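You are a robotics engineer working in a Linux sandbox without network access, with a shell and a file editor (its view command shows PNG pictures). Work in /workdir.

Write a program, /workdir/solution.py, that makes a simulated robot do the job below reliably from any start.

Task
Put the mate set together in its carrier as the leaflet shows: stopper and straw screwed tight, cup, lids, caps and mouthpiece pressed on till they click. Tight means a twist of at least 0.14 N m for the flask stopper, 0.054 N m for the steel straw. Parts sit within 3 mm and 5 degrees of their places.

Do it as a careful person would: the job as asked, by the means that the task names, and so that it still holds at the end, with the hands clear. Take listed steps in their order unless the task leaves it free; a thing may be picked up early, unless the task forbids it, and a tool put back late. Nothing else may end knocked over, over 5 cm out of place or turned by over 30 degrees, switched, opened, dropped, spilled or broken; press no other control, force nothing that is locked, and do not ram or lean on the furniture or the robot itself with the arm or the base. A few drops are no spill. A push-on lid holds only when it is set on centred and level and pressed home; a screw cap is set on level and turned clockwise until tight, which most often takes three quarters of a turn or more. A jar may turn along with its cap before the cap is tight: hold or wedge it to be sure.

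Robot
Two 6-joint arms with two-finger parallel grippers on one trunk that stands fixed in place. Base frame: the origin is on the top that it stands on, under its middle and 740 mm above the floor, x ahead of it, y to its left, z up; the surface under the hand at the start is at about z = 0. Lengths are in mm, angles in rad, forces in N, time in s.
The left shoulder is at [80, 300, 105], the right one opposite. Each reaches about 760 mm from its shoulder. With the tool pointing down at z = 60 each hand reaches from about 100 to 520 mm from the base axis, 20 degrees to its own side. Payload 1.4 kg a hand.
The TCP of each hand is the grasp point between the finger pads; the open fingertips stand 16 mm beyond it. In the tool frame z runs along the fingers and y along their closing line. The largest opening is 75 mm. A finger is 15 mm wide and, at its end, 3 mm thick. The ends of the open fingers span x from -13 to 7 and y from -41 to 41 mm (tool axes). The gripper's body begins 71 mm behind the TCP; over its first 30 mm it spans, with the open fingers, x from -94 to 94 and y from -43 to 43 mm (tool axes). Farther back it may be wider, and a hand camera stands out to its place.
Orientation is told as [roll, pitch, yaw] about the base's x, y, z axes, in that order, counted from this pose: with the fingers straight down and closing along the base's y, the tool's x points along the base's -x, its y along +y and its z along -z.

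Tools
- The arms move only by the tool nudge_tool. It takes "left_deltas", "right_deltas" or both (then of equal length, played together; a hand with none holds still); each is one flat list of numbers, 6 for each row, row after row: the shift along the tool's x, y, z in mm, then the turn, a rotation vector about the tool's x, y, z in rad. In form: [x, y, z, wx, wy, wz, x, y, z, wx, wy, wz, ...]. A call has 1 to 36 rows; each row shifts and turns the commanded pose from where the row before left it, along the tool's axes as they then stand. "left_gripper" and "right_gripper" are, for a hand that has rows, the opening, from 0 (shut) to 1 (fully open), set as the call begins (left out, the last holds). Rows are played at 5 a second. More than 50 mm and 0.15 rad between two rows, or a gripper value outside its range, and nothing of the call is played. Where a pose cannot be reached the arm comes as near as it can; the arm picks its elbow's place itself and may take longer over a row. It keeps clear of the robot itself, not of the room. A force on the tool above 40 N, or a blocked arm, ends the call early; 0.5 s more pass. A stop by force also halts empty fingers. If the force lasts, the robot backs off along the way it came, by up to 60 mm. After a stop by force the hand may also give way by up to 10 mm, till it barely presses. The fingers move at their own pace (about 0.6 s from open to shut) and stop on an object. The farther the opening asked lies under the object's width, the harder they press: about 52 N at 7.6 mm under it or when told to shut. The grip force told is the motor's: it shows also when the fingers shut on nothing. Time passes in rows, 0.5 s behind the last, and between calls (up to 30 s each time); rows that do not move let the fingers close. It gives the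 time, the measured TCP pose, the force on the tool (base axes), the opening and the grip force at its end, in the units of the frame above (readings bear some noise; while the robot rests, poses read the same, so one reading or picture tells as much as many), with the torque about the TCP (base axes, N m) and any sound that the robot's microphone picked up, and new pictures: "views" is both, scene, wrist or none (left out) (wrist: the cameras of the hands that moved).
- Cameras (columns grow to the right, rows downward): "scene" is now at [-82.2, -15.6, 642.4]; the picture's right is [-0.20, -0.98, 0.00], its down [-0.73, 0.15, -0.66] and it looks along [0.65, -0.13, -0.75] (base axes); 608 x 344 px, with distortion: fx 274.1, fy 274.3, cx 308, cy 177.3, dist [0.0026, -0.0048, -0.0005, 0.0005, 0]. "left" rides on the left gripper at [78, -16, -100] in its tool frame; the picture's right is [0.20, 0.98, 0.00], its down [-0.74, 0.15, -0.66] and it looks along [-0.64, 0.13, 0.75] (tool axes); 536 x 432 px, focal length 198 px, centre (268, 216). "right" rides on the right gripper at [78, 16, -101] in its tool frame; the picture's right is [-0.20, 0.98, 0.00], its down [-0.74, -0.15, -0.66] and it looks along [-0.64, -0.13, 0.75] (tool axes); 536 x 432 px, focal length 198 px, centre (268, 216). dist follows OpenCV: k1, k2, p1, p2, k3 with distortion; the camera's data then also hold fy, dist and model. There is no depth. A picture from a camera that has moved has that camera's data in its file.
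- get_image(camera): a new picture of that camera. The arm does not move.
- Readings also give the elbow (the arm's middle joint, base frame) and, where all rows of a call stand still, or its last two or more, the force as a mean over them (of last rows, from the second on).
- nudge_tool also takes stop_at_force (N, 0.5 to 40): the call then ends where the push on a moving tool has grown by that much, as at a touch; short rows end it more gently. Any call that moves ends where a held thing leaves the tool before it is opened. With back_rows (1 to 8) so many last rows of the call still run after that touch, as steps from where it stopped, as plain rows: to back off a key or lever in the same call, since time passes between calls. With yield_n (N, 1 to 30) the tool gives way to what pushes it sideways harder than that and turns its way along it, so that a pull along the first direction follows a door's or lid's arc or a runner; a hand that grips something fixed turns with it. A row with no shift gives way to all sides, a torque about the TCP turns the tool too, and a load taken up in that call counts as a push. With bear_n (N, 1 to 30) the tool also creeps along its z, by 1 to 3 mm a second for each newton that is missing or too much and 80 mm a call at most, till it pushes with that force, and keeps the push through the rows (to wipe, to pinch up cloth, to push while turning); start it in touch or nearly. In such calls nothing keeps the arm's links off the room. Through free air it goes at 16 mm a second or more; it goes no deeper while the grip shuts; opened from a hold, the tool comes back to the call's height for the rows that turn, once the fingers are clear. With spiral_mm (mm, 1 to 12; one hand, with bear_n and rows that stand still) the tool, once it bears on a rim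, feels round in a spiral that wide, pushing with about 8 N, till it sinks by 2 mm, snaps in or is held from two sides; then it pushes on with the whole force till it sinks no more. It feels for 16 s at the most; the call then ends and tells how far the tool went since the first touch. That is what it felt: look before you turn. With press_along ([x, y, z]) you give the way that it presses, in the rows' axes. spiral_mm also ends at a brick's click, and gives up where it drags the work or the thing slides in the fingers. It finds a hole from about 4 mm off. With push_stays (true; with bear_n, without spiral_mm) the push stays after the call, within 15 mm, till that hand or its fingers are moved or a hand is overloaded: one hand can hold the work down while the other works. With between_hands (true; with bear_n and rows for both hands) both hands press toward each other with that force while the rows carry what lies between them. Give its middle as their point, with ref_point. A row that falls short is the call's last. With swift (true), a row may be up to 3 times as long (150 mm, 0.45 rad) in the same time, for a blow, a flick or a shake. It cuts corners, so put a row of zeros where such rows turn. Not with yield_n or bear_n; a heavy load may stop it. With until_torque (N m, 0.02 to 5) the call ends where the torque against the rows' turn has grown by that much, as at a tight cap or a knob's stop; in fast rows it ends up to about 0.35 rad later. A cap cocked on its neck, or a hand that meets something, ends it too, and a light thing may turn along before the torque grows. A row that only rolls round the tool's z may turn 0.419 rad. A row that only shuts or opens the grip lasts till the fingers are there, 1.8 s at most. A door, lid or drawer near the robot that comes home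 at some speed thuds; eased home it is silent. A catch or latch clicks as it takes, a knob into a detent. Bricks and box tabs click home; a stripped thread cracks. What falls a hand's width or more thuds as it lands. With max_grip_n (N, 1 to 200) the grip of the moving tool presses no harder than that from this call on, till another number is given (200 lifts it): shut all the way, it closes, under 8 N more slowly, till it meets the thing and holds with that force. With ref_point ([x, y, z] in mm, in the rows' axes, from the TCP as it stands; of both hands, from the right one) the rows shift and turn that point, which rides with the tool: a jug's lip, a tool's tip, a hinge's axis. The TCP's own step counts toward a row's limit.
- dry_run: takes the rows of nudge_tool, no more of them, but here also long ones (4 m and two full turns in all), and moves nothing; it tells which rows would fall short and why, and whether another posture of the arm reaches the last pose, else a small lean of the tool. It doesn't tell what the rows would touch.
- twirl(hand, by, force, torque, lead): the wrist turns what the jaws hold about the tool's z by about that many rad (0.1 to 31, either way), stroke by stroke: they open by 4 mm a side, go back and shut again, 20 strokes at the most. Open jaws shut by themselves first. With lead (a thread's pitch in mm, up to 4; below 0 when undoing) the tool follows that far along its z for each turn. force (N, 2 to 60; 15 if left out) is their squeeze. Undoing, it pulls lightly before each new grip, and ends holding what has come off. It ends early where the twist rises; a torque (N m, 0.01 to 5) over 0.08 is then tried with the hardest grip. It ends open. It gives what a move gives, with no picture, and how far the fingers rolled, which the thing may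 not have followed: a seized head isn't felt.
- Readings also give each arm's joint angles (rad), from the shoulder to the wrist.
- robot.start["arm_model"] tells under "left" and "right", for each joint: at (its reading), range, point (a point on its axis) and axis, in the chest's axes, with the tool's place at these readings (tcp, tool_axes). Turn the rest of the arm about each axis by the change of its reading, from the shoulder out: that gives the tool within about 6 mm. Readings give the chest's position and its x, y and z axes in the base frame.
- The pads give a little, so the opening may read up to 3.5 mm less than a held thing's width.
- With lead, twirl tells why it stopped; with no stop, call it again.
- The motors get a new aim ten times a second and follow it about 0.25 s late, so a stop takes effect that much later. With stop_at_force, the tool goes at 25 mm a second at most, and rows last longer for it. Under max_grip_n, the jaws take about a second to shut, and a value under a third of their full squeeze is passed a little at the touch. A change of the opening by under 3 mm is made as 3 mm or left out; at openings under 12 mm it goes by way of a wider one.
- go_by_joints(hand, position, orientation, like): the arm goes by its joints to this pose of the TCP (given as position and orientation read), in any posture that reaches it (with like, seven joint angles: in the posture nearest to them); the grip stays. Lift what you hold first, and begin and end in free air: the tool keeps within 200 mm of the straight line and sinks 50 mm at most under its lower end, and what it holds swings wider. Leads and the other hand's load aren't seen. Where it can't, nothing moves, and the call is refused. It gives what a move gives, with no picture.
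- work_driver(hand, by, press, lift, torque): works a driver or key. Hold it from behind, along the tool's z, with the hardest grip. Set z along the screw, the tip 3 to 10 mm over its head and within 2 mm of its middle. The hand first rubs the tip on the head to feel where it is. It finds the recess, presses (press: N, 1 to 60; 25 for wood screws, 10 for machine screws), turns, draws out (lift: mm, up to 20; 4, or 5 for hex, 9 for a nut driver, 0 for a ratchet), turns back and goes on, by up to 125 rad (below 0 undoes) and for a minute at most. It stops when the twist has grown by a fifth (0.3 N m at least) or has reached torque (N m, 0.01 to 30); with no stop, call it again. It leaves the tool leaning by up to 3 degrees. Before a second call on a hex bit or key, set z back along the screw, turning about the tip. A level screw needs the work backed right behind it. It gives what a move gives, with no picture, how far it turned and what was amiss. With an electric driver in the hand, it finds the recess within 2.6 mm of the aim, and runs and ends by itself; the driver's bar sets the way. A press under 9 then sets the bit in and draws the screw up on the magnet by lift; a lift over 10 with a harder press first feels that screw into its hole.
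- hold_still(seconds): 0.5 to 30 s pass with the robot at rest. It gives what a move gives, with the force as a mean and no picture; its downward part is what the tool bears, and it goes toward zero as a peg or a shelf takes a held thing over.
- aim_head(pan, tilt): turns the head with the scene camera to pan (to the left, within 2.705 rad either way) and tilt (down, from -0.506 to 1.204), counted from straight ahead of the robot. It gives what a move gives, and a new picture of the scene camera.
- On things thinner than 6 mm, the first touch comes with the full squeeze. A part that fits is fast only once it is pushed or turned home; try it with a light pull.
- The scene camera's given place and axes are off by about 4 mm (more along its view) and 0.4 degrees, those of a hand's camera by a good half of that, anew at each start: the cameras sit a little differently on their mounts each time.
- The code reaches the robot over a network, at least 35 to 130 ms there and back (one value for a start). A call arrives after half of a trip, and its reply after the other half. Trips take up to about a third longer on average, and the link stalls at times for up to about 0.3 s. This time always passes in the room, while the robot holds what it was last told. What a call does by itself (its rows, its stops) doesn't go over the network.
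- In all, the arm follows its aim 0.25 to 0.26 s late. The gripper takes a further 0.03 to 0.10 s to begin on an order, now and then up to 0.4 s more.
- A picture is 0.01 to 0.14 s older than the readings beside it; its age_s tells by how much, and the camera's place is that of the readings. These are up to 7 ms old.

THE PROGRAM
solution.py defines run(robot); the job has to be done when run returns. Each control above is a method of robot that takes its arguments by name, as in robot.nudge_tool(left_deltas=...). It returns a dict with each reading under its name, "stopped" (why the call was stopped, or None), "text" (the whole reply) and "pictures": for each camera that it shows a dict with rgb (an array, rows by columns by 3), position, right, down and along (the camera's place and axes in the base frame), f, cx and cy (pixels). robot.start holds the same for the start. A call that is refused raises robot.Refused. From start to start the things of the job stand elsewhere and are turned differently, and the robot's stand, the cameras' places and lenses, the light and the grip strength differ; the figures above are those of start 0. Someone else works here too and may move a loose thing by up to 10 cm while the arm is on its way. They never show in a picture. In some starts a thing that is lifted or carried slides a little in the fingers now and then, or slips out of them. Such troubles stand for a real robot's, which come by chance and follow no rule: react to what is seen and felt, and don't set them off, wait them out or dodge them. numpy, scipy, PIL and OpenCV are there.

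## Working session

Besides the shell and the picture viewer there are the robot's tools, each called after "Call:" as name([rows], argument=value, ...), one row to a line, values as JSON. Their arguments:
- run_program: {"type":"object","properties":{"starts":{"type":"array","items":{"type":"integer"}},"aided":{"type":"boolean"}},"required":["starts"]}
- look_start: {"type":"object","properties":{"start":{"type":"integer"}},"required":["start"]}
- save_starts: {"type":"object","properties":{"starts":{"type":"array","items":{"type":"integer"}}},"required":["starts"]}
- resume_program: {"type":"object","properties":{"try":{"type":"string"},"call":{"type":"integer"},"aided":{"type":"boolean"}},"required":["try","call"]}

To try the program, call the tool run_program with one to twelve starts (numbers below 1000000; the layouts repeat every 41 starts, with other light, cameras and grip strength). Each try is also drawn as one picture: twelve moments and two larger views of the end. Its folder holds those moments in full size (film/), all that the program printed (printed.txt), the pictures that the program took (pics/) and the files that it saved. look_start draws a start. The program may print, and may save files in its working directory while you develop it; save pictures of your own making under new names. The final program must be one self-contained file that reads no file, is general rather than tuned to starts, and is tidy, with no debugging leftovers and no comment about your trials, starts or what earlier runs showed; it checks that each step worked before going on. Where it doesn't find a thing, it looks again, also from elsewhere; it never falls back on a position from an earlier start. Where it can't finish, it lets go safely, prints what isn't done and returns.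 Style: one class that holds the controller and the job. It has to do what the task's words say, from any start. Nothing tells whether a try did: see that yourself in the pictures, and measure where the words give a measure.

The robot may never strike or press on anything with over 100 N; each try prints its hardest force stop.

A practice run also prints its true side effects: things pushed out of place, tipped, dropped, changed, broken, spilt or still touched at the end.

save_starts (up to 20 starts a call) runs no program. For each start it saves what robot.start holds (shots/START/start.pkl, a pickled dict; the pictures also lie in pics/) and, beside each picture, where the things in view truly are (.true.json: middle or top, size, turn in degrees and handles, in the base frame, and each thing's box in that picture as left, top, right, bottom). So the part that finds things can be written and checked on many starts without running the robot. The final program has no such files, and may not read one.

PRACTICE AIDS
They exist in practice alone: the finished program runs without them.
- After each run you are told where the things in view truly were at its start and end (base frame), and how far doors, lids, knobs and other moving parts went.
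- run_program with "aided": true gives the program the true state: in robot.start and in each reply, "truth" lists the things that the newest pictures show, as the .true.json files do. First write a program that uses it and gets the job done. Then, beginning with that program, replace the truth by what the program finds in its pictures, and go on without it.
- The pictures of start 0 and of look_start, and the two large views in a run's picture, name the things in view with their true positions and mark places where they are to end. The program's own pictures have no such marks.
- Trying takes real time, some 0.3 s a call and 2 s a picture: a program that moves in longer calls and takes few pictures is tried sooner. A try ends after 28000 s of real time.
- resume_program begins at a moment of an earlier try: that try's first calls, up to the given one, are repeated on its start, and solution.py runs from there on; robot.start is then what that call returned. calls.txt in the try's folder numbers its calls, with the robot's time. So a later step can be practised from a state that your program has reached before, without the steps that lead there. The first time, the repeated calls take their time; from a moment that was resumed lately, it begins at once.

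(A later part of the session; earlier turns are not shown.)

```bash
cd /workdir && cat src/40_motion.py
```

```text
    # -------------------------------------------------------------------------------------------------------- moving

    def play(self, hand, rows, opening=None, **options):
        """Plays rows in as many calls as they need; tells whether all were played."""
        if opening is not None:
            options[hand + "_gripper"] = float(np.clip(opening / WIDEST, 0, 1))
        for first in range(0, len(rows), 36):
            options[hand + "_deltas"] = [float(v) for v in np.ravel(rows[first:first + 36])]
            reply = self.take_reading(self.robot.nudge_tool(**options))
            if reply["stopped"] or "out of reach" in reply["text"]:
                self.aim[hand] = self.read_frame(hand)
                return False
        return True

    def command(self, hand, aims, stride=35.0, rest=1, **options):
        """Shifts the commanded frame through the aims; tells whether it got to the last one unstopped."""
        rows = []
        for aim in aims:
            step = np.linalg.inv(self.aim[hand]) @ aim
            turn = rotation_vector(step[:3, :3])
            count = int(max(np.linalg.norm(step[:3, 3]) / stride, np.linalg.norm(turn) / 0.14)) + 1
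            rows += [np.r_[Rotation.from_rotvec(-turn * k / count).apply(step[:3, 3]), turn] / count for k in range(count)]
            self.aim[hand] = aim
        return self.play(hand, rows + [np.zeros(6)] * rest, **options)

    def move(self, hand, t, push=0.0, **options):
        """Moves the tool straight to a true frame, where it is to push down so hard."""
        return self.command(hand, [self.command_for(hand, t, push)], **options)

    def settle(self, hand, t, point=(0, 0, 0), within=0.6, tries=4):
        """Comes down to a true frame, each time from the same side, till the joints' lag is known at a point of the tool."""
        goal = self.read_joints(hand, t)
        back = self.read_joints(hand, frame(11 * UP) @ t) - goal
        back = np.copysign(np.maximum(np.abs(back), BACKLASH), back + 1e-4)
        for attempt in range(tries):
            way = joint_angles(hand, self.command_for(hand, t)) + np.outer([1, 0.8, 0.45, 0.2, 0.06, 0], back)
            if not self.command(hand, link_frames(hand, way.clip(JOINT_LOW, JOINT_HIGH))[3], rest=2):
                raise Setback(f"the {hand} hand was stopped short of its place")
            miss = (to_world(self.where(hand), point) - to_world(t, point)) * [1, 1, 0.5]
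            if np.linalg.norm(miss) < within or attempt == tries - 1:
                return np.linalg.norm(miss)
            self.lag[hand] += np.clip(goal - self.joints[hand], -0.03, 0.03) * (0.7 if attempt else 1)

    def set_fingers(self, hand, opening, **options):
        self.play(hand, np.zeros((2, 6)), opening=opening, **options)

    # ------------------------------------------------------------------------------------------------------ planning

    def balls(self, hand, q, opening, load=None):
        """Centres, radii and girths of the balls that cover an arm at the true joint angles q, its load last."""
        tool = hand_balls(hand, opening)
        girth = np.zeros(0)
        if load is not None:
            tool, girth = np.r_[tool, np.c_[load[:, :3], np.full(len(load), 4.0)]], load[:, 3]
        groups = ARM_BALLS + (tool,)
        centres = np.concatenate([group[:, :3] @ np.swapaxes(t[..., :3, :3], -1, -2) + t[..., None, :3, 3]
                                  for group, t in zip(groups, link_frames(hand, q))], -2)
        radii = np.concatenate([group[:, 3] for group in groups])
        return centres + self.unknowns((hand, "base")), radii, np.pad(girth, (len(radii) - len(girth), 0))

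    def load_of(self, name, grip):
        """Level discs (x, y, z, radius), in the tool frame, that cover a thing at the frame grip in that frame."""
        shape = SHAPES[name]
        heights = np.linspace(3, shape.height - 3, int(shape.height / 12) + 2)
        return np.c_[to_world(grip, heights[:, None] * UP), np.full(len(heights), shape.radius - 3)]

    def present_load(self, hand):
        name = self.held(hand)
        return name and self.load_of(name, np.linalg.inv(self.where(hand)) @ self.where(name))

    def arm_prisms(self, hand, t=None, opening=None, margin=8.0):
        """An arm as obstacles, where it is or with its tool at the frame t."""
        q = self.true_joints(hand, self.where(hand) if t is None else t)
        centres, radii, girths = self.balls(hand, q, self.opening[hand] if opening is None else opening, self.present_load(hand))
        radii = radii + np.maximum(margin, 28 * (np.arange(len(radii)) < len(ARM_BALLS[0]) + len(ARM_BALLS[1])))
        return [prism(x, y, z + 0.85 * r, 0.9 * r + g, foot=z - 0.85 * r) for (x, y, z), r, g in zip(centres, radii, girths)]

    def thing_prisms(self, name, t=None):
        t = self.where(name) if t is None else t
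        prisms = []
        for x, y, _, _, length, width, radius, _, top in SHAPES[name].prisms:
            x, y, top = to_world(t, [x, y, top])
            prisms.append(prism(x, y, top, radius, length, width, heading(t)))
        return prisms

    def obstacles(self, hand=None, without=()):
        """The things that no hand holds and, for a given hand, the other arm."""
        prisms = [p for name, thing in self.things.items() if name not in without and thing.parent not in HANDS
                  for p in self.thing_prisms(name)]
        return prisms + (self.arm_prisms(OTHER[hand]) if hand else [])

    def room(self, hand, t, opening, prisms, load=None, enough=40.0):
        """The least gap between an arm with its tool at the frames t and all else; negative where out of reach.

        The gaps of fingers and load count in full, the others 6 mm less; a joint near its end counts like a gap.
        """
        q = self.true_joints(hand, t.reshape(-1, 4, 4))
        angles = np.array([q, q - self.joint_errors(hand, q)])
        slack = np.minimum(angles - JOINT_LOW, JOINT_HIGH - angles).min((0, 2))
        room = np.minimum((slack - 0.02) * 250, enough)
        alive = np.flatnonzero(room > 0)
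        if len(alive):
            centres, radii, girths = self.balls(hand, q[alive], opening, load)
            first = sum(map(len, ARM_BALLS))
            bulky = girths == 0
            bulky[first:first + 2 * len(FINGER_BALLS)] = False
            radii = radii + 6 * bulky
            gaps = np.where(bulky, centres[..., 2] - radii, enough)
            gaps = np.minimum(gaps, prism_gaps(centres, radii, girths, prisms, enough))
            upper = len(ARM_BALLS[0])
            gaps[:, upper:] = np.minimum(gaps[:, upper:], prism_gaps(
                centres[:, upper:], radii[upper:], girths[upper:], FIXTURES, enough))
            own = np.linalg.norm(centres[:, first::2, None] - centres[:, None, :upper], axis=-1)
            own = (own - (radii + girths)[first::2, None] - radii[:upper]).min((1, 2))
            room[alive] = np.minimum.reduce([room[alive], gaps.min(1), own + 6])
        return room.reshape(t.shape[:-2])

    def route(self, hand, start, goal, opening, prisms, load, patience=900):
        """Corner poses of a way that keeps clear of everything, or None; a load keeps its tilt and stays low."""
        start, goal = np.array(start, float), np.array(goal, float)
        for pose in (start, goal):
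            outward = np.arctan2(pose[1] - arm_base(hand)[1], pose[0] - 60)
            pose[3] = outward + wrapped(pose[3] - outward)
        scale = np.array([1, 1, 1, 130, 150])
        ends = self.room(hand, tool_frame([start, goal]), opening, prisms, load)
        if ends[1] < -2:
            return None

        def merit(way, pitch):
            marks = np.r_[0, np.cumsum(np.linalg.norm(np.diff(way, axis=0) * scale, axis=1) + 1e-6)]
            along = np.union1d(np.arange(0, marks[-1], pitch), marks)
            poses = np.stack([np.interp(along, marks, column) for column in way.T], -1)
            wanted = np.minimum(np.minimum(ends[0] - 2 + 0.15 * along, ends[1] - 2 + 0.15 * (marks[-1] - along)), 30)
            short = (wanted - self.room(hand, tool_frame(poses), opening, prisms, load))
            if np.any(short > np.maximum(0.7 * wanted, 1)):
                return -1000 - short.max()
            return -max(short.max(), 0) - 0.02 * marks[-1] - (0 if load is None else 0.05 * poses[:, 2].max())

        def lifted(pose, height, tilt):
            return np.r_[pose[:2], max(pose[2], height), pose[3], pose[4] if load is not None else max(pose[4], tilt)]

        ways = [np.array([start, lifted(start, height, tilt), lifted(goal, height, tilt), goal])
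                for height, tilt in ((0, 0), (90, 0), (130, 0.1), (170, 0.3), (210, 0.45), (250, 0.6), (290, 0.75))]
        ways.append(np.linspace(start, goal, 4))
        ranked = sorted(((merit(way, 25), k) for k, way in enumerate(ways)), reverse=True)
        for trial in range(patience):
            if trial % 30 == 0 and ranked[0][0] > -1000 and (trial >= 60 or ranked[0][0] > -30):
                score, k = ranked.pop(0)
                if merit(ways[k], 7) > score - 6:
                    return ways[k]
            way = ways[ranked[min(int(self.rng.exponential(2 + trial / 60)), len(ranked) - 1)][1]].copy()
            if len(way) == 4:
                way = np.insert(way, 2, way[1:3].mean(0), axis=0)
            sway = np.array([70, 70, 45, 0.4, 0.2 * (load is None)]) * self.rng.choice([0.3, 1, 1.6])
            way[1:4] += self.rng.normal(size=(3, 5)) * sway * (self.rng.random((3, 1)) < 0.6)
            way[1:4, 2] = np.maximum(way[1:4, 2], min(start[2], goal[2]))
            ways.append(way)
            ranked = sorted(ranked + [(merit(way, 25), len(ways) - 1)], reverse=True)
        return None

    def passes(self, hand, goal):
        """Whether an empty hand readily finds a way to a pose."""
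        return self.route(hand, pose_of(self.where(hand)), goal, WIDEST, self.obstacles(hand), None, 60) is not None

    def travel(self, hand, goal, opening=None):
        """Takes a hand to a pose by a clear way, and sets the fingers as it starts."""
        width = self.opening[hand] if opening is None else opening
        for _ in range(4):
            way = self.route(hand, pose_of(self.where(hand)), goal, width, self.obstacles(hand), self.present_load(hand))
            if way is not None:
                break
        else:
            raise Setback(f"no clear way for the {hand} hand")
        stride = 22 if self.held(hand) else 36
        poses = []
        for a, b in zip(way[:-1], way[1:]):
            length = np.linalg.norm((b - a) * [1, 1, 1, 260, 260])
            if length > 1:
                share = np.linspace(0, 1, int(length / stride) + 3)[1:, None]
                poses += list(a + (b - a) * (0.5 * share + 0.5 * share ** 2 * (3 - 2 * share)))
        self.lag[hand] = np.zeros(6)
        aims = self.command_for(hand, tool_frame(poses or way[-1:]))
        if not self.command(hand, aims, stride=48, opening=opening):
            raise Setback(f"the {hand} hand was stopped on its way")
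        if np.abs(self.joints[hand] - joint_angles(hand, aims[-1])).max() > 0.06:
            self.aim[hand] = self.read_frame(hand)
            self.command(hand, aims[-1:])

    def raised(self, hand, pose, by):
        """A pose that is higher by so much, and tilted no more than the wrist needs there."""
        options = pose + np.array([[0, 0, by, 0, tilt] for tilt in np.arange(30) * 0.03])
        return options[np.argmax(self.room(hand, tool_frame(options), WIDEST, [], enough=3))]

    def rise(self, hand, by):
        """Lifts an empty hand straight up."""
        pose = pose_of(self.where(hand))
        poses = [self.raised(hand, pose, z) for z in np.linspace(0, by, int(by / 13) + 2)[1:]]
        self.command(hand, self.command_for(hand, tool_frame(poses)))

    def park(self, hand):
        """Takes a hand to its own side, where it hides little and is out of the other's way."""
        if np.linalg.norm(self.where(hand)[:3, 3] - sided(hand, PARK)[:3]) > 50:
            self.travel(hand, sided(hand, PARK))

    def viewpoints(self, hand, target, prisms, near=140.0, far=260.0, low=0.15, high=1.0):
        """Poses from which a hand's camera sees the target clear of its own fingers, with its places there."""
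        count = 6000
        bearing, dip = self.rng.uniform(-np.pi, np.pi, count), self.rng.uniform(low, high, count)
        sight = np.c_[np.cos(dip) * np.cos(bearing), np.cos(dip) * np.sin(bearing), -np.sin(dip)]
        lens = target - sight * self.rng.uniform(near, far, (count, 1))
        poses = np.c_[np.zeros((count, 3)), bearing + self.rng.uniform(-0.7, 0.7, count), self.rng.uniform(0, 1.4, count)]
        camera = tool_frame(poses) @ MOUNTS[hand]
        poses[:, :3] = lens - camera[:, :3, 3]
        seen = np.einsum("nij,ni->nj", camera[:, :3, :3], sight)
        column, row = seen[:, 0] / seen[:, 2], seen[:, 1] / seen[:, 2]
        good = (seen[:, 2] > 0) & (np.abs(column) < 0.7) & (row > -0.7) & (row < -0.4) & (poses[:, 2] > 50)
        poses, lens = poses[good], lens[good]
        good = self.room(hand, tool_frame(poses), WIDEST, prisms, enough=20) >= 15
        return poses[good], lens[good]
```

```bash
cd /workdir && cat src/50_seeing.py
```

```text
    # -------------------------------------------------------------------------------------------------------- seeing

    def view_from(self, camera, picture):
        """A view, with the robot's parts as they stand in its way."""
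        view = new_view(camera, picture)
        if camera in HANDS:
            view.mount = self.mounts.setdefault(camera, np.linalg.inv(self.read_frame(camera)) @ view.mount)
        self.pin(view)
        return view

    def pin(self, view):
        """Notes in a view where its camera and the robot's parts are now thought to be."""
        view.lens = self.lens(view)
        view.robot = self.robot_solids(view.camera)

    def lens(self, view, state=None):
        """The true frame of the camera that took a view."""
        carrier = self.where(view.camera if view.camera in HANDS else None, state)
        return carrier @ view.mount @ displaced(self.unknowns((view.camera, "camera"), state))

    def robot_solids(self, camera):
        """The grippers' blocks and the balls of the robot's other parts that may hide things from a camera."""
        blocks, balls = [], [BODY_BALLS]
        for hand in HANDS:
            t = self.where(hand)
            blocks += [to_world(t, block) for block in hand_blocks(hand, self.opening[hand])]
            centres, radii, _ = self.balls(hand, self.true_joints(hand, t), self.opening[hand])
            count = len(hand_balls(hand, 0)) + sum(map(len, ARM_BALLS))
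            balls.append(np.c_[centres, radii][np.r_[:sum(map(len, ARM_BALLS)), count - (hand != camera):count]])
        return SimpleNamespace(blocks=blocks, planes=[planes_of(block) - [0, 0, 0, 1.2] for block in blocks], balls=np.concatenate(balls))

    def hidden(self, solids, eye, points, without=()):
        """Whether the robot's solids or the things hide these points from the place eye."""
        hidden = np.zeros(len(points), bool)
        if solids:
            hidden = behind_balls(solids.balls[:, :3], solids.balls[:, 3], eye, points)
            for planes in solids.planes:
                hidden |= behind_planes(planes, eye, points)
        for name in self.things:
            form, t = SHAPES[name], self.where(name)
            bound = to_world(t, [[0, 0, form.height / 2]]), np.hypot(form.radius, form.height / 2)
            near = np.flatnonzero(behind_balls(*bound, eye, points) & ~hidden)
            if name not in without and len(near):
                hidden[near] = behind_shape(form, to_local(t, eye), to_local(t, points[near]))
        return hidden

    def visible_samples(self, view, name, seen_at, t, without=None):
        """The edge samples that show of a thing at the frame t, which is seen_at in the camera's frame."""
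        form, eye = SHAPES[name], np.linalg.inv(seen_at)[:3, 3]
        samples = contours(form, eye)
        points = samples[:, :3] + 0.3 * unit(samples[:, 6:9] + samples[:, 12:15])
        shown = in_picture(view, to_world(seen_at, points)) & ~behind_shape(form, eye, points)
        if name not in HANDS:
            shown[shown] = ~self.hidden(view.robot, to_world(t, eye), to_world(t, points[shown]), without or [name])
        return samples[shown]

    def visible_trace(self, view, name, seen_at):
        samples = self.visible_samples(view, name, seen_at, self.where(name))
        return traced(view, samples, seen_at) if len(samples) >= 8 else None

    def misfit(self, view, name, seen_at, state):
        """The shift and turn from seen_at to where the state puts a thing in the camera's frame, and its derivative."""
        states = state + np.r_[np.zeros((1, len(state))), 1e-5 * np.eye(len(state))]
        t = np.linalg.inv(self.lens(view, states) @ seen_at) @ self.where(name, states)
        steps = np.c_[t[:, :3, 3], rotation_vector(t[:, :3, :3])]
        return steps[0], (steps[1:] - steps[0]).T / 1e-5

    def fit(self, view, name, slack=0.0):
        """Fits a thing's edges in a view; slack is the covariance of a move that the filter does not know of."""
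        seen_at = np.linalg.inv(self.lens(view)) @ self.where(name)
        trace = self.visible_trace(view, name, seen_at)
        if trace is None:
            return None
        _, rates = self.misfit(view, name, seen_at, self.mean)
        spread = rates @ self.cov @ rates.T + np.diag(np.square([0.3] * 3 + [0.002] * 3)) + slack
        start, step = seen_at, rough_step(view, trace, spread, self.rng)
        for reach in (3, 2, 2):
            seen_at = start @ displaced(step)
            trace = self.visible_trace(view, name, seen_at)
            if trace is None:
                return None
            offsets, trust = nearest_edges(view, trace, reach)
            outward = (trace.stuffs[:, 0] == 0) * 1.0 - (trace.stuffs[:, 1] == 0)
            rates = np.c_[np.einsum("ni,nij->nj", trace.normal, trace.rates), outward]
            change, prior = np.zeros(7), np.pad(np.linalg.inv(spread), (0, 1)) + np.diag([0] * 6 + [1 / 0.25 ** 2])
            for width in (1.5, 1.0, 0.7, 0.6):
                weights = trust / (1 + ((offsets - rates @ change) / width) ** 2) ** 2 / 0.4 ** 2 / np.sqrt(1 + len(trust) / 15)
                information, pull = rates.T * weights @ rates, rates.T * weights @ offsets
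                change = np.linalg.solve(information + prior, pull - prior @ np.r_[step, 0])
            step = step + change[:6]
        shared = information[:6, 6] / (information[6, 6] + prior[6, 6])
        agreeing = np.minimum(trust * 2, 1) * ramp(np.abs(offsets - rates @ change), 1.2, 0.6)
        surprise = np.sqrt(step @ prior[:6, :6] @ step)
        return SimpleNamespace(seen_at=seen_at, information=information[:6, :6] - np.outer(shared, information[6, :6]),
                               pull=pull[:6] - shared * pull[6], support=agreeing.mean(), count=len(trust),
                               good=agreeing.mean() > 0.5 + 2 / len(trust) and surprise < 5,
                               surprise=surprise, trace=trace, agreeing=agreeing)

    def absorb(self, view, name, fit):
        """Updates the filter with a fit."""
        floor = np.diag(np.square([0.08 + 0.0006 * np.linalg.norm(fit.seen_at[:3, 3])] * 3 + [0.1 * DEG] * 3))
        soften = np.linalg.inv(np.eye(6) + fit.information @ floor)
        information, pull, state = soften @ fit.information, soften @ fit.pull, self.mean
        for _ in range(2):
            step, rates = self.misfit(view, name, fit.seen_at, state)
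            gain = self.cov @ rates.T @ np.linalg.inv(np.eye(6) + information @ rates @ self.cov @ rates.T)
            state = self.mean + gain @ (pull - information @ (step + rates @ (self.mean - state)))
        cov = self.cov - gain @ information @ rates @ self.cov
        self.mean, self.cov = state, (cov + cov.T) / 2

    def observe(self, view, names=None):
        """Fits the things in a view, the plainest first, and takes in the fits that are borne out."""
        def plainness(name):
            return SHAPES[name].radius * SHAPES[name].height / np.sum((self.where(name) - view.lens)[:3, 3] ** 2)

        fits = {}
        for name in names or sorted(self.things, key=plainness, reverse=True):
            fit = fits[name] = self.fit(view, name)
            if fit and fit.good:
                self.absorb(view, name, fit)
                self.pin(view)
                self.missed.discard(name)
            elif fit and fit.count >= 25 and fit.support < GONE and (view.camera in HANDS or name in LANDMARKS):
                self.missed.add(name)
        return {name: fit for name, fit in fits.items() if fit}

    def likely_places(self, name, views, around, count):
        """Scores and frames of places where the views show a thing's colour in its form and at its height."""
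        form, pitch = SHAPES[name], 4.0
        stuff, (x, y, height), sides, out = form.probe
        length, width = max(sides), min(sides)
        low, high = np.array([[0, -800], [780, 800]])
        if around is not None:
            low, high = np.clip(around[:2] + np.array([[-1], [1]]) * (around[2] + 1.5 * form.radius + 20), low, high)
        grid = np.stack(np.meshgrid(*(np.arange(a, b + 1, pitch) for a, b in zip(low, high))), -1)
        votes, voters = np.zeros((2,) + grid.shape[:2], np.float32)
        for view in views:
            eye = view.lens[:3, 3]
            points = np.dstack([grid + out * unit(eye[:2] - grid), np.full(votes.shape, height)])
            ahead = to_local(view.lens, points)
            at = pixels(view, ahead)
            shown = view.weight * in_picture(view, ahead) * sampled(view.free, at)
            votes += shown * sampled(view.odds[STUFFS.index(stuff)], at)
            voters += shown
        votes /= voters + 0.3
        gaps = prism_gaps(np.dstack([grid, np.full(votes.shape, 5)]), 0, 0, self.obstacles(without=self.family(name)) + FIXTURES, 50)
        allowed = (gaps > 0.8 * min(form.radius, 25)) & (grid[..., 0] > 65)
        if around is not None:
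            allowed &= np.linalg.norm(grid - around[:2], axis=-1) < around[2] + np.hypot(x, y)
        rim, yaws = min(width, 25) + 6, np.arange(*YAWS[name], 12 / length) if length > width else np.zeros(1)
        reach = int((length + rim) / pitch) + 2
        cells, scores = np.mgrid[-reach:reach + 1, -reach:reach + 1].T * pitch, []
        for yaw in yaws:
            outside = np.linalg.norm(np.maximum(np.abs(cells @ spin(2, yaw)[:2, :2]) - sides + width, 0), axis=-1) - width
            inner, outer = ramp(outside, 2, -2), ramp(outside, 0, 4) * ramp(outside, rim + 4, rim)
            if stuff == "edge":
                inner, outer = ramp(np.abs(outside), 5, 1), ramp(outside, -5, -9) * 1.0
            scores.append(cv2.filter2D(votes, -1, inner / inner.sum() - (0.7 if stuff != "edge" else 1.2) * outer / outer.sum()) * allowed)
        score, yaws = np.max(scores, 0), yaws[np.argmax(scores, 0)]
        peaks = np.argwhere((score >= cv2.dilate(score, np.ones((2 * int(width / pitch) + 3,) * 2))) & (score > 0.02))
        return [(score[row, column], standing(*grid[row, column], yaws[row, column]) @ frame([-x, -y, 0]))
                for row, column in peaks[np.argsort(-score[tuple(peaks.T)])[:count]]]

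    def unexplained(self, view, name):
        """A mask of a view that is dim where the robot or a known thing outside the named one's family shows."""
        mask = np.ones(view.light.shape[:2], np.float32)
        hulls = [(to_world(self.where(other), SHAPES[other].edges[:, :3]), 0.05) for other in set(self.things) - set(self.family(name))]
        balls = view.robot.balls[:, None]
        hulls += [(points, 0.0) for points in view.robot.blocks + list(balls[..., :3] + balls[..., 3:] * CIRCLE @ view.lens[:3, :3].T)]
        for points, value in hulls:
            ahead = to_local(view.lens, points)
            ahead = ahead[ahead[:, 2] > 10]
            if len(ahead) > 2:
                cv2.fillConvexPoly(mask, cv2.convexHull(pixels(view, ahead).clip(-9999, 9999).round().astype(np.int32)), value)
        return cv2.erode(mask, np.ones((3, 3)))

    def best_shift(self, name, views, t, pitch, blur):
        """The score and the frame of the best level shift of a thing from the frame t, judged in all views."""
        shifts = np.c_[np.mgrid[-4:5, -4:5].reshape(2, -1).T * pitch, np.zeros(81)]
        total, weight = np.zeros(81), 0.5
        for view in views:
            seen_at = np.linalg.inv(view.lens) @ t
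            samples = self.visible_samples(view, name, seen_at, t, self.family(name))
            if len(samples) >= 8:
                share = view.weight * min(len(samples) / (0.4 * len(SHAPES[name].edges)), 1)
                samples = samples[::len(samples) // 70 + 1]
                trace = traced(view, samples, seen_at)
                places = pixels(view, to_local(view.lens, to_world(t, samples[:, :3]) + shifts[:, None]))
                free = 0.2 + 0.8 * sampled(view.free, places)
                total += share * (free * edge_scores(*blurred(view, trace, blur), trace, places, 0.5 + blur)).mean(1)
                weight += share * free.mean()
        return total.max() / weight, frame(shifts[np.argmax(total)]) @ t

    def candidates(self, name, views, around=None, count=3):
        """Scores and frames of the places where the views may show a thing standing on the table, the best first."""
        form, found = SHAPES[name], []
        pitch, turn = np.clip(form.radius / 6, 2.0, 7), min(10 / form.radius, 0.4)
        for view in views:
            view.free = self.unexplained(view, name)
        yaws = {"carrier": (0, np.pi), "filter": (0, 1.05, 2.1)}.get(name, [0])
        rough = [(vote, *self.best_shift(name, views, t @ standing(0, 0, yaw), pitch, 1.5))
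                 for vote, t in self.likely_places(name, views, around, 3 if name == "carrier" else 7) for yaw in yaws]
        for vote, _, t in sorted(rough, key=lambda row: -row[0] - row[1])[:count]:
            score, t = max((self.best_shift(name, views, t @ standing(0, 0, turn * part), pitch / 3, 0.9)
                            for part in ((-1, -0.5, 0, 0.5, 1) if form.radius > 50 else (0,))), key=lambda pair: pair[0])
            found.append((score + vote, t))
        return sorted(found, key=lambda pair: -pair[0])

    # ------------------------------------------------------------------------------------------------------- finding

    def stand(self, name, t):
        """Records that a thing stands on the table at about the frame t."""
        self.put(name, t, [8, 8, 0.05, 0, 0, 6 / SHAPES[name].radius * bool(SHAPES[name].blocks)])
        for part, place in STORED.items():
            if name == "holder" and part not in self.things:
                self.put(part, t @ place, [0.5, 0.5, 0.5, 0.04, 0.04, 0], name)

    def locate(self, names, views, around=None):
        """Searches the views for things, of those that are alike the plainest first; gives those that it newly placed."""
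        placed = []
        for group in ALIKE:
            group = [name for name in group if name in names]
            while group:
                offers = [(score, name, t) for name in group for score, t in self.candidates(name, views, around)[:1]]
                score, name, t = max(offers, key=lambda offer: offer[0], default=(0, None, None))
                if score < FOUND:
                    break
                group.remove(name)
                if name == "holder":
                    t = max((t, t @ standing(0, 0, np.pi)),
                            key=lambda t: self.best_shift("mouthpiece", views, t @ STORED["mouthpiece"], 2, 1.5)[0])
                marks = np.c_[[0, 60 * (SHAPES[name].radius > 50)], np.zeros((2, 2))]
                if name not in self.things or np.abs(to_world(t, marks) - to_world(self.where(name), marks)).max() > 10:
                    self.stand(name, t)
                    placed.append(name)
                (self.missed.discard if score > SURE else self.missed.add)(name)
        return placed

    def recheck(self, views):
        """Searches for the loose things that were missed, near where they stood; tells whether one was moved."""
        moved = []
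        for name in sorted(name for name in self.missed if self.things[name].parent is None):
            spot = self.where(name)[:2, 3]
            found = self.locate([name], views + [self.overview(bearing_of(spot))], np.r_[spot, 130])
            for view in views * len(found):
                self.observe(view, found)
            moved += found
        return bool(moved)

    def find(self, name):
        """Checks from the head that things stand as they did; a part that does not is looked for till it is found."""
        loose = "holder" if name in STORED and name in self.things and self.things[name].parent == "holder" else name
        if loose in self.things:
            self.observe(self.overview(0.6 * bearing_of(self.where(loose)[:2, 3])))
            if name in self.missed:
                self.missed.add(loose)
            self.recheck([])
        if loose not in self.things or loose in self.missed:
            for hand in HANDS:
                self.park(hand)
            self.search(loose, [self.overview(pan) for pan in (0.45, -0.45)])

    def search(self, name, views):
        """Looks closely at the places where a thing may be, and then at those that were least seen, till it is found."""
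        leads = [(SURE, self.where(name)[:3, 3])] if name in self.things else []
        seen = 9.0 * (prism_gaps(TABLE, 0, 0, self.obstacles(without=[name]) + FIXTURES, 20) < 10)
        nearness = np.exp(-(np.linalg.norm(TABLE[:, None] - TABLE, axis=-1) / 110) ** 2)
        checked = []
        for turn in range(24):
            for view in views:
                ahead = to_local(view.lens, TABLE)
                shown = in_picture(view, ahead) & ~self.hidden(view.robot, view.lens[:3, 3], TABLE, [name])
                seen += shown * view.focal[0] ** 2 / np.sum(ahead ** 2, 1)
            leads += [(score, t[:3, 3]) for score, t in self.candidates(name, views, count=9) if score > (FOUND if turn else 0.45)]
            leads = [lead for lead in leads if all(np.linalg.norm(lead[1] - spot) > 30 for spot in checked)]
            if leads and turn % 4 < 3:
                checked.append(max(leads, key=lambda lead: lead[0])[1])
                views = self.look_around(name, checked[-1] + 20 * UP, 3)
                if name not in self.things or name in self.missed:
                    self.locate([name], views, np.r_[checked[-1][:2], 60])
                if name in self.things and name not in self.missed:
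                    return
            else:
                least = np.argmax(nearness @ np.exp(-seen / 0.4))
                seen += 0.5 * nearness[least]
                views = self.look_around(name, TABLE[least], 1)
        raise Setback(f"the {name} is not to be found")

    def look_around(self, name, target, count):
        """Views of a target from up to so many sides, taken by hands that stay higher than the named thing."""
        views, sides, height = [], [], SHAPES[name].height
        for hand in sorted(HANDS, key=lambda hand: -HANDS[hand] * target[1]):
            most = min(len(views) + 3, count)
            if len(views) < most:
                self.park(OTHER[hand])
                for pose, lens in zip(*self.viewpoints(hand, target, self.obstacles(hand), 120, 180 + 1.5 * height, 0.4, 1.1)):
                    side = bearing_of(lens - target)
                    if (len(views) < most and min(pose[2], lens[2] - 25) > height + 18
                            and all(abs(wrapped(side - other)) > 0.5 for other in sides)
                            and not self.hidden(None, lens, target[None], self.missed | {name})[0] and self.passes(hand, pose)):
                        self.travel(hand, pose, WIDEST)
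                        views += self.snap(hand)
                        self.observe(views[-1])
                        sides.append(side)
        return views

    def orient(self, name, views):
        """Turns the estimate of a flat thing, which looks alike from many sides, to the yaw that suits the views best."""
        t, parent = self.where(name), self.things[name].parent
        for view in views:
            view.free = np.ones(view.light.shape[:2], np.float32)
        yaws = wrapped(np.arange(20) * np.pi / 20, np.pi)
        scores = [sum(self.best_shift(name, [view], t @ standing(0, 0, yaw), 0.4, 0.8)[0] for view in views) for yaw in yaws]
        if abs(yaws[np.argmax(scores)]) > 0.2:
            self.put(name, t @ standing(0, 0, yaws[np.argmax(scores)]), [1, 1, 0.5, 0.01, 0.01, 0.1], parent)

    def snap(self, *hands):
        """Views from the cameras of these hands."""
        reply = self.take_reading(self.robot.nudge_tool(views="wrist", **{hand + "_deltas": [0.0] * 6 for hand in hands}))
        return [self.view_from(hand, reply["pictures"][hand]) for hand in hands]

    def overview(self, pan, tilt=0.9):
        return self.view_from("scene", self.take_reading(self.robot.aim_head(pan=pan, tilt=tilt))["pictures"]["scene"])

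    def survey(self):
        """Finds all things and, with them as landmarks, the errors of the arms."""
        pictures = self.robot.start["pictures"]
        for hand in HANDS:
            self.observe(self.view_from(hand, pictures[hand]), [hand])
        views = [self.view_from("scene", pictures["scene"])]
        for hand in HANDS:
            self.rise(hand, max(240 - self.where(hand)[2, 3], 10))
        for hand in HANDS:
            self.park(hand)
        views += [self.overview(pan) for pan in (0.45, -0.45, 0.0)]
        self.locate(LANDMARKS, views)
        for view in views[1:]:
            self.observe(view)
        for view in views:
            view.lens = self.lens(view)
        for hand in HANDS:
            views += self.tour(hand)
        self.locate(LANDMARKS + ["steel cup"], views)
        for name in sorted(LANDMARKS + ["steel cup", "filter"], key=lambda name: -SHAPES[name].height):
            if name not in self.things or name in self.missed:
                self.attempt(self.search, name, views)

    def tour(self, hand):
        """Views of the table from a hand, and one from the head of what the parked arm hides."""
        views = []
        for pose in sided(hand, TOUR):
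            if self.room(hand, tool_frame([pose]), WIDEST, self.obstacles(hand))[0] > 15 and self.passes(hand, pose):
                self.travel(hand, pose, WIDEST)
                views += self.snap(hand)
                self.observe(views[-1])
                if len(views) == 2:
                    views.append(self.overview(0.9 * HANDS[hand], 1.0))
        self.park(hand)
        return views
```

```bash
cd /workdir && cat src/55_plans.py
```

```text
    # --------------------------------------------------------------------------------------------- choosing the grips

    def grasp_poses(self, hand, name, t):
        """Poses, by tilt and by yaw, that grip a part at the frame t."""
        return pinching(name, t, bearing_of(t[:3, 3] - arm_base(hand)) + SWINGS, TILTS[:, None])

    def spread_for(self, name):
        """The opening with which the fingers come to a part and leave it."""
        return min(PARTS[name].grip[1] + 16, WIDEST)

    def lift_of(self, name):
        """How far the open fingers rise from their grip on a part till they clear its top."""
        return max(SHAPES[name].height - PARTS[name].grip[0] + 21, 35)

    def parked_obstacles(self, hand, without):
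        """What is in a hand's way while the other arm is parked."""
        return self.obstacles(without=without) + self.arm_prisms(OTHER[hand], tool_frame(sided(OTHER[hand], PARK)))

    def room_over(self, hand, name, poses, prisms):
        """For grasp poses by tilt and by yaw: the room over the part, with the hand tilted up to three steps more."""
        room = self.room(hand, tool_frame(poses + [0, 0, self.lift_of(name) + 3, 0, 0]), self.spread_for(name), prisms, enough=14)
        return np.max([room[np.minimum(np.arange(len(room)) + more, len(room) - 1)] - 2 * more for more in range(4)], 0)

    def entry_of(self, name, goal):
        """The height over its goal at which a part is clear of all that stands on the goal's base."""
        return goal.depth + 14 + 16 * (name == "steel cup" and goal.depth > 0)

    def grasp_merits(self, hand, name, t, seated=False, firmness=0.25):
        """Grasp poses and their merits: the room that they leave, there and lifted, their ease and their strength."""
        poses, part = self.grasp_poses(hand, name, t), PARTS[name]
        prisms = np.array(self.parked_obstacles(hand, [name, part.base if seated else name]))
        prisms[prisms[:, 8] < t[2, 3] + 2, 8] -= 7
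        room = np.min([self.room(hand, tool_frame(poses + [0, 0, z, 0, 0]), self.spread_for(name), prisms, enough=14)
                       for z in (0, self.entry_of(name, part) + 5 if seated else LIFT)] + [self.room_over(hand, name, poses, prisms)], 0)
        ease = -4 * np.abs(poses[..., 4] - part.tilt) - 1.2 * np.abs(SWINGS - 0.7 * (seated and part.fit == "screw"))
        if seated and part.fit == "push":
            ease -= firmness * (FIRMEST - self.strength(hand, tool_frame(poses)).clip(0, FIRMEST))
        return poses, np.where(room > 3, room + np.maximum(ease, -50), -99)

    def best_grip(self, name):
        """The hand and the pose that best grip a part on its seat and bear on it."""
        options = [(merits.max(), hand, poses.reshape(-1, 5)[np.argmax(merits)])
                   for hand in HANDS for poses, merits in [self.grasp_merits(hand, name, self.where(name), True, 1.3)]]
        merit, hand, pose = max(options, key=lambda option: option[0])
        if merit < -50:
            raise Setback(f"no room to grip the {name}")
        return hand, pose

    def legs(self, hand, name, start, spot=None):
        """The ways in which a hand can take a part from the frame start to its seat or to a spot, the best first."""
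        part, seated = PARTS[name], spot is None
        picks, first = self.grasp_merits(hand, name, start)
        if first.max() < -50:
            return []
        end = self.where(part.base) @ part.seat if seated else spot
        places, second = self.grasp_merits(hand, name, end, seated)
        merits = first[:, :, None] + second[:, None, :] + 2 * np.minimum(first[:, :, None], second[:, None, :])
        if name == "filter" and seated:
            turn = places[:, None, :, 3] - picks[:, :, None, 3] - heading(end) + heading(start)
            merits[np.abs(wrapped(turn, np.pi)) > 0.11] = -999
        legs = []
        for tilt, table in enumerate(merits):
            a, b = np.unravel_index(np.argmax(table), table.shape)
            if table[a, b] > -50:
                goal = part if seated else resting_place(None, spot)
                legs.append(SimpleNamespace(merit=table[a, b] / 4, hand=hand, pick=picks[tilt, a], place=places[tilt, b], goal=goal))
        return sorted(legs, key=lambda leg: -leg.merit)

    def passable(self, name, leg):
        """Whether there is a clear way for a leg's load."""
        load = self.load_of(name, np.linalg.inv(tool_frame(leg.pick)) @ self.where(name))
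        start, goal = leg.pick + [0, 0, LIFT, 0, 0], leg.place + [0, 0, self.entry_of(name, leg.goal), 0, 0]
        return self.route(leg.hand, start, goal, PARTS[name].grip[1], self.parked_obstacles(leg.hand, [name]), load, 200) is not None

    def free_spots(self, name):
        """Frames of some roomy places on the table for a part, apart from each other."""
        spots = np.array([[x, y, 5] for x in range(140, 520, 30) for y in range(-360, 361, 30)], float)
        gaps = prism_gaps(spots, SHAPES[name].radius, 0, self.obstacles(without=[name]) + FIXTURES, 70)
        order = np.argsort(0.1 * np.linalg.norm(spots - [300, 0, 0], axis=1) - gaps)
        chosen = []
        for spot in spots[order][gaps[order] > 20]:
            if len(chosen) < 12 and all(np.linalg.norm(spot - other) > 55 for other in chosen):
                chosen.append(spot)
        return [standing(*spot[:2], yaw) for spot in chosen for yaw in np.arange(0, np.pi, 0.8 if name == "filter" else 4)]

    def ways_down(self, hand, name):
        """Legs by which a hand can stand the part that it holds on the table."""
        tilt, legs = np.argmin(np.abs(TILTS - pose_of(self.where(hand))[4])), []
        for spot in self.free_spots(name):
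            poses, merits = (table[tilt] for table in self.grasp_merits(hand, name, spot))
            if merits.max() > -50:
                legs.append(SimpleNamespace(hand=hand, place=poses[np.argmax(merits)], goal=resting_place(None, spot)))
        return legs

    def plan(self, name):
        """The next leg of a part's way to its seat: straight there, or to a free spot from which it gets there."""
        direct = sorted((leg for hand in HANDS for leg in self.legs(hand, name, self.where(name))), key=lambda leg: -leg.merit)
        direct = next((leg for leg in direct[:6] if self.passable(name, leg)), None)
        if direct and (direct.merit > 5 or name in STORED):
            return direct
        leg = self.relay(name, self, direct.merit + 5 if direct else -50) or direct
        if not leg:
            raise Setback(f"no way to bring the {name} to its place")
        return leg

    def relay(self, name, later, least=-50):
        """A leg, of more than the least merit, to a free spot from which a part gets to its seat in the later scene."""
        relays = []
        for spot in self.free_spots(name) if name != "straw" else []:
            onward = max((leg.merit for hand in HANDS for leg in later.legs(hand, name, spot)), default=-99)
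            relays += [(min(leg.merit, onward) + 0.1 * (leg.merit + onward), leg) for hand in HANDS if onward > -50
                       for leg in self.legs(hand, name, self.where(name), spot)[:2]]
        relays = sorted(relays, key=lambda pair: -pair[0])[:12]
        return next((leg for merit, leg in relays if merit > least and self.passable(name, leg)), None)

    def foreseen(self, name):
        """A copy of the job as it will stand when a part's turn has come."""
        later = copy.copy(self)
        later.things, later.slots, later.missed, later.mean, later.cov = map(copy.copy, (self.things, self.slots, self.missed, self.mean, self.cov))
        for earlier in self.left[:self.left.index(name)]:
            later.put(earlier, self.place_of(earlier), np.zeros(6), PARTS[earlier].base)
        return later

    def sweep(self, hand, name, prisms):
        """The best stroke by which a hand can turn a part on its seat, with a pose at which the hand can come and go."""
        poses, part = self.grasp_poses(hand, name, self.where(name)), PARTS[name]
        low, high, over = (self.room(hand, tool_frame(poses + [0, 0, z, 0, 0]), self.spread_for(name), prisms, enough=10) > 3
                           for z in (-part.rest, 14, self.lift_of(name) + 3))
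        low &= self.strength(hand, tool_frame(poses)) > 10
        best = SimpleNamespace(merit=-99, hand=hand, start=None, entry=None, turn=0, hold=None)
        for tilt, row in enumerate(poses):
            run, extra = 0, np.where(over[tilt:tilt + 4].any(0), over[tilt:tilt + 4].argmax(0), 999)
            for last, flag in enumerate(low[tilt] & high[tilt]):
                run = min(run + 1, 11) * flag
                turn, entry = (run - 1) * 0.2, min(range(last, last - run, -1), key=lambda k: extra[k], default=last)
                merit = (min(turn, 1.6) + 0.2 * turn - 1.5 * abs(TILTS[tilt] - part.tilt) - 0.1 * abs(SWINGS[last] - turn / 2)
                         - 0.1 * extra[entry])
                if run > 2 and merit > best.merit:
                    best.merit, best.start, best.entry, best.turn = merit, row[last], row[entry], turn
        return best

    def held_sweeps(self, hand, name):
        """Strokes by which a hand can turn a part while the other one holds the part's base from the side."""
        base, holder = PARTS[name].base, OTHER[hand]
        t, prisms = self.where(base), self.obstacles(without=self.family(base))
        outward = bearing_of(t[:3, 3] - arm_base(holder))
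        poses = np.array([[*to_world(t, [0, 0, height]), outward + yaw, tilt]
                          for height in (95, 115, 135) for tilt in np.arange(0.9, 1.75, 0.15) for yaw in SWINGS])
        room = np.min([self.room(holder, tool_frame(poses) @ frame(-back * UP), WIDEST, prisms, enough=12) for back in (0, 25, 55)], 0)
        sweeps = []
        for k in self.rng.permutation(np.flatnonzero(room > 4))[:50]:
            sweep = self.sweep(hand, name, prisms + self.arm_prisms(holder, tool_frame(poses[k]), WIDEST))
            sweep.hold, sweep.merit = poses[k], sweep.merit + 3 + room[k] / 20
            sweeps.append(sweep)
        return sweeps
```

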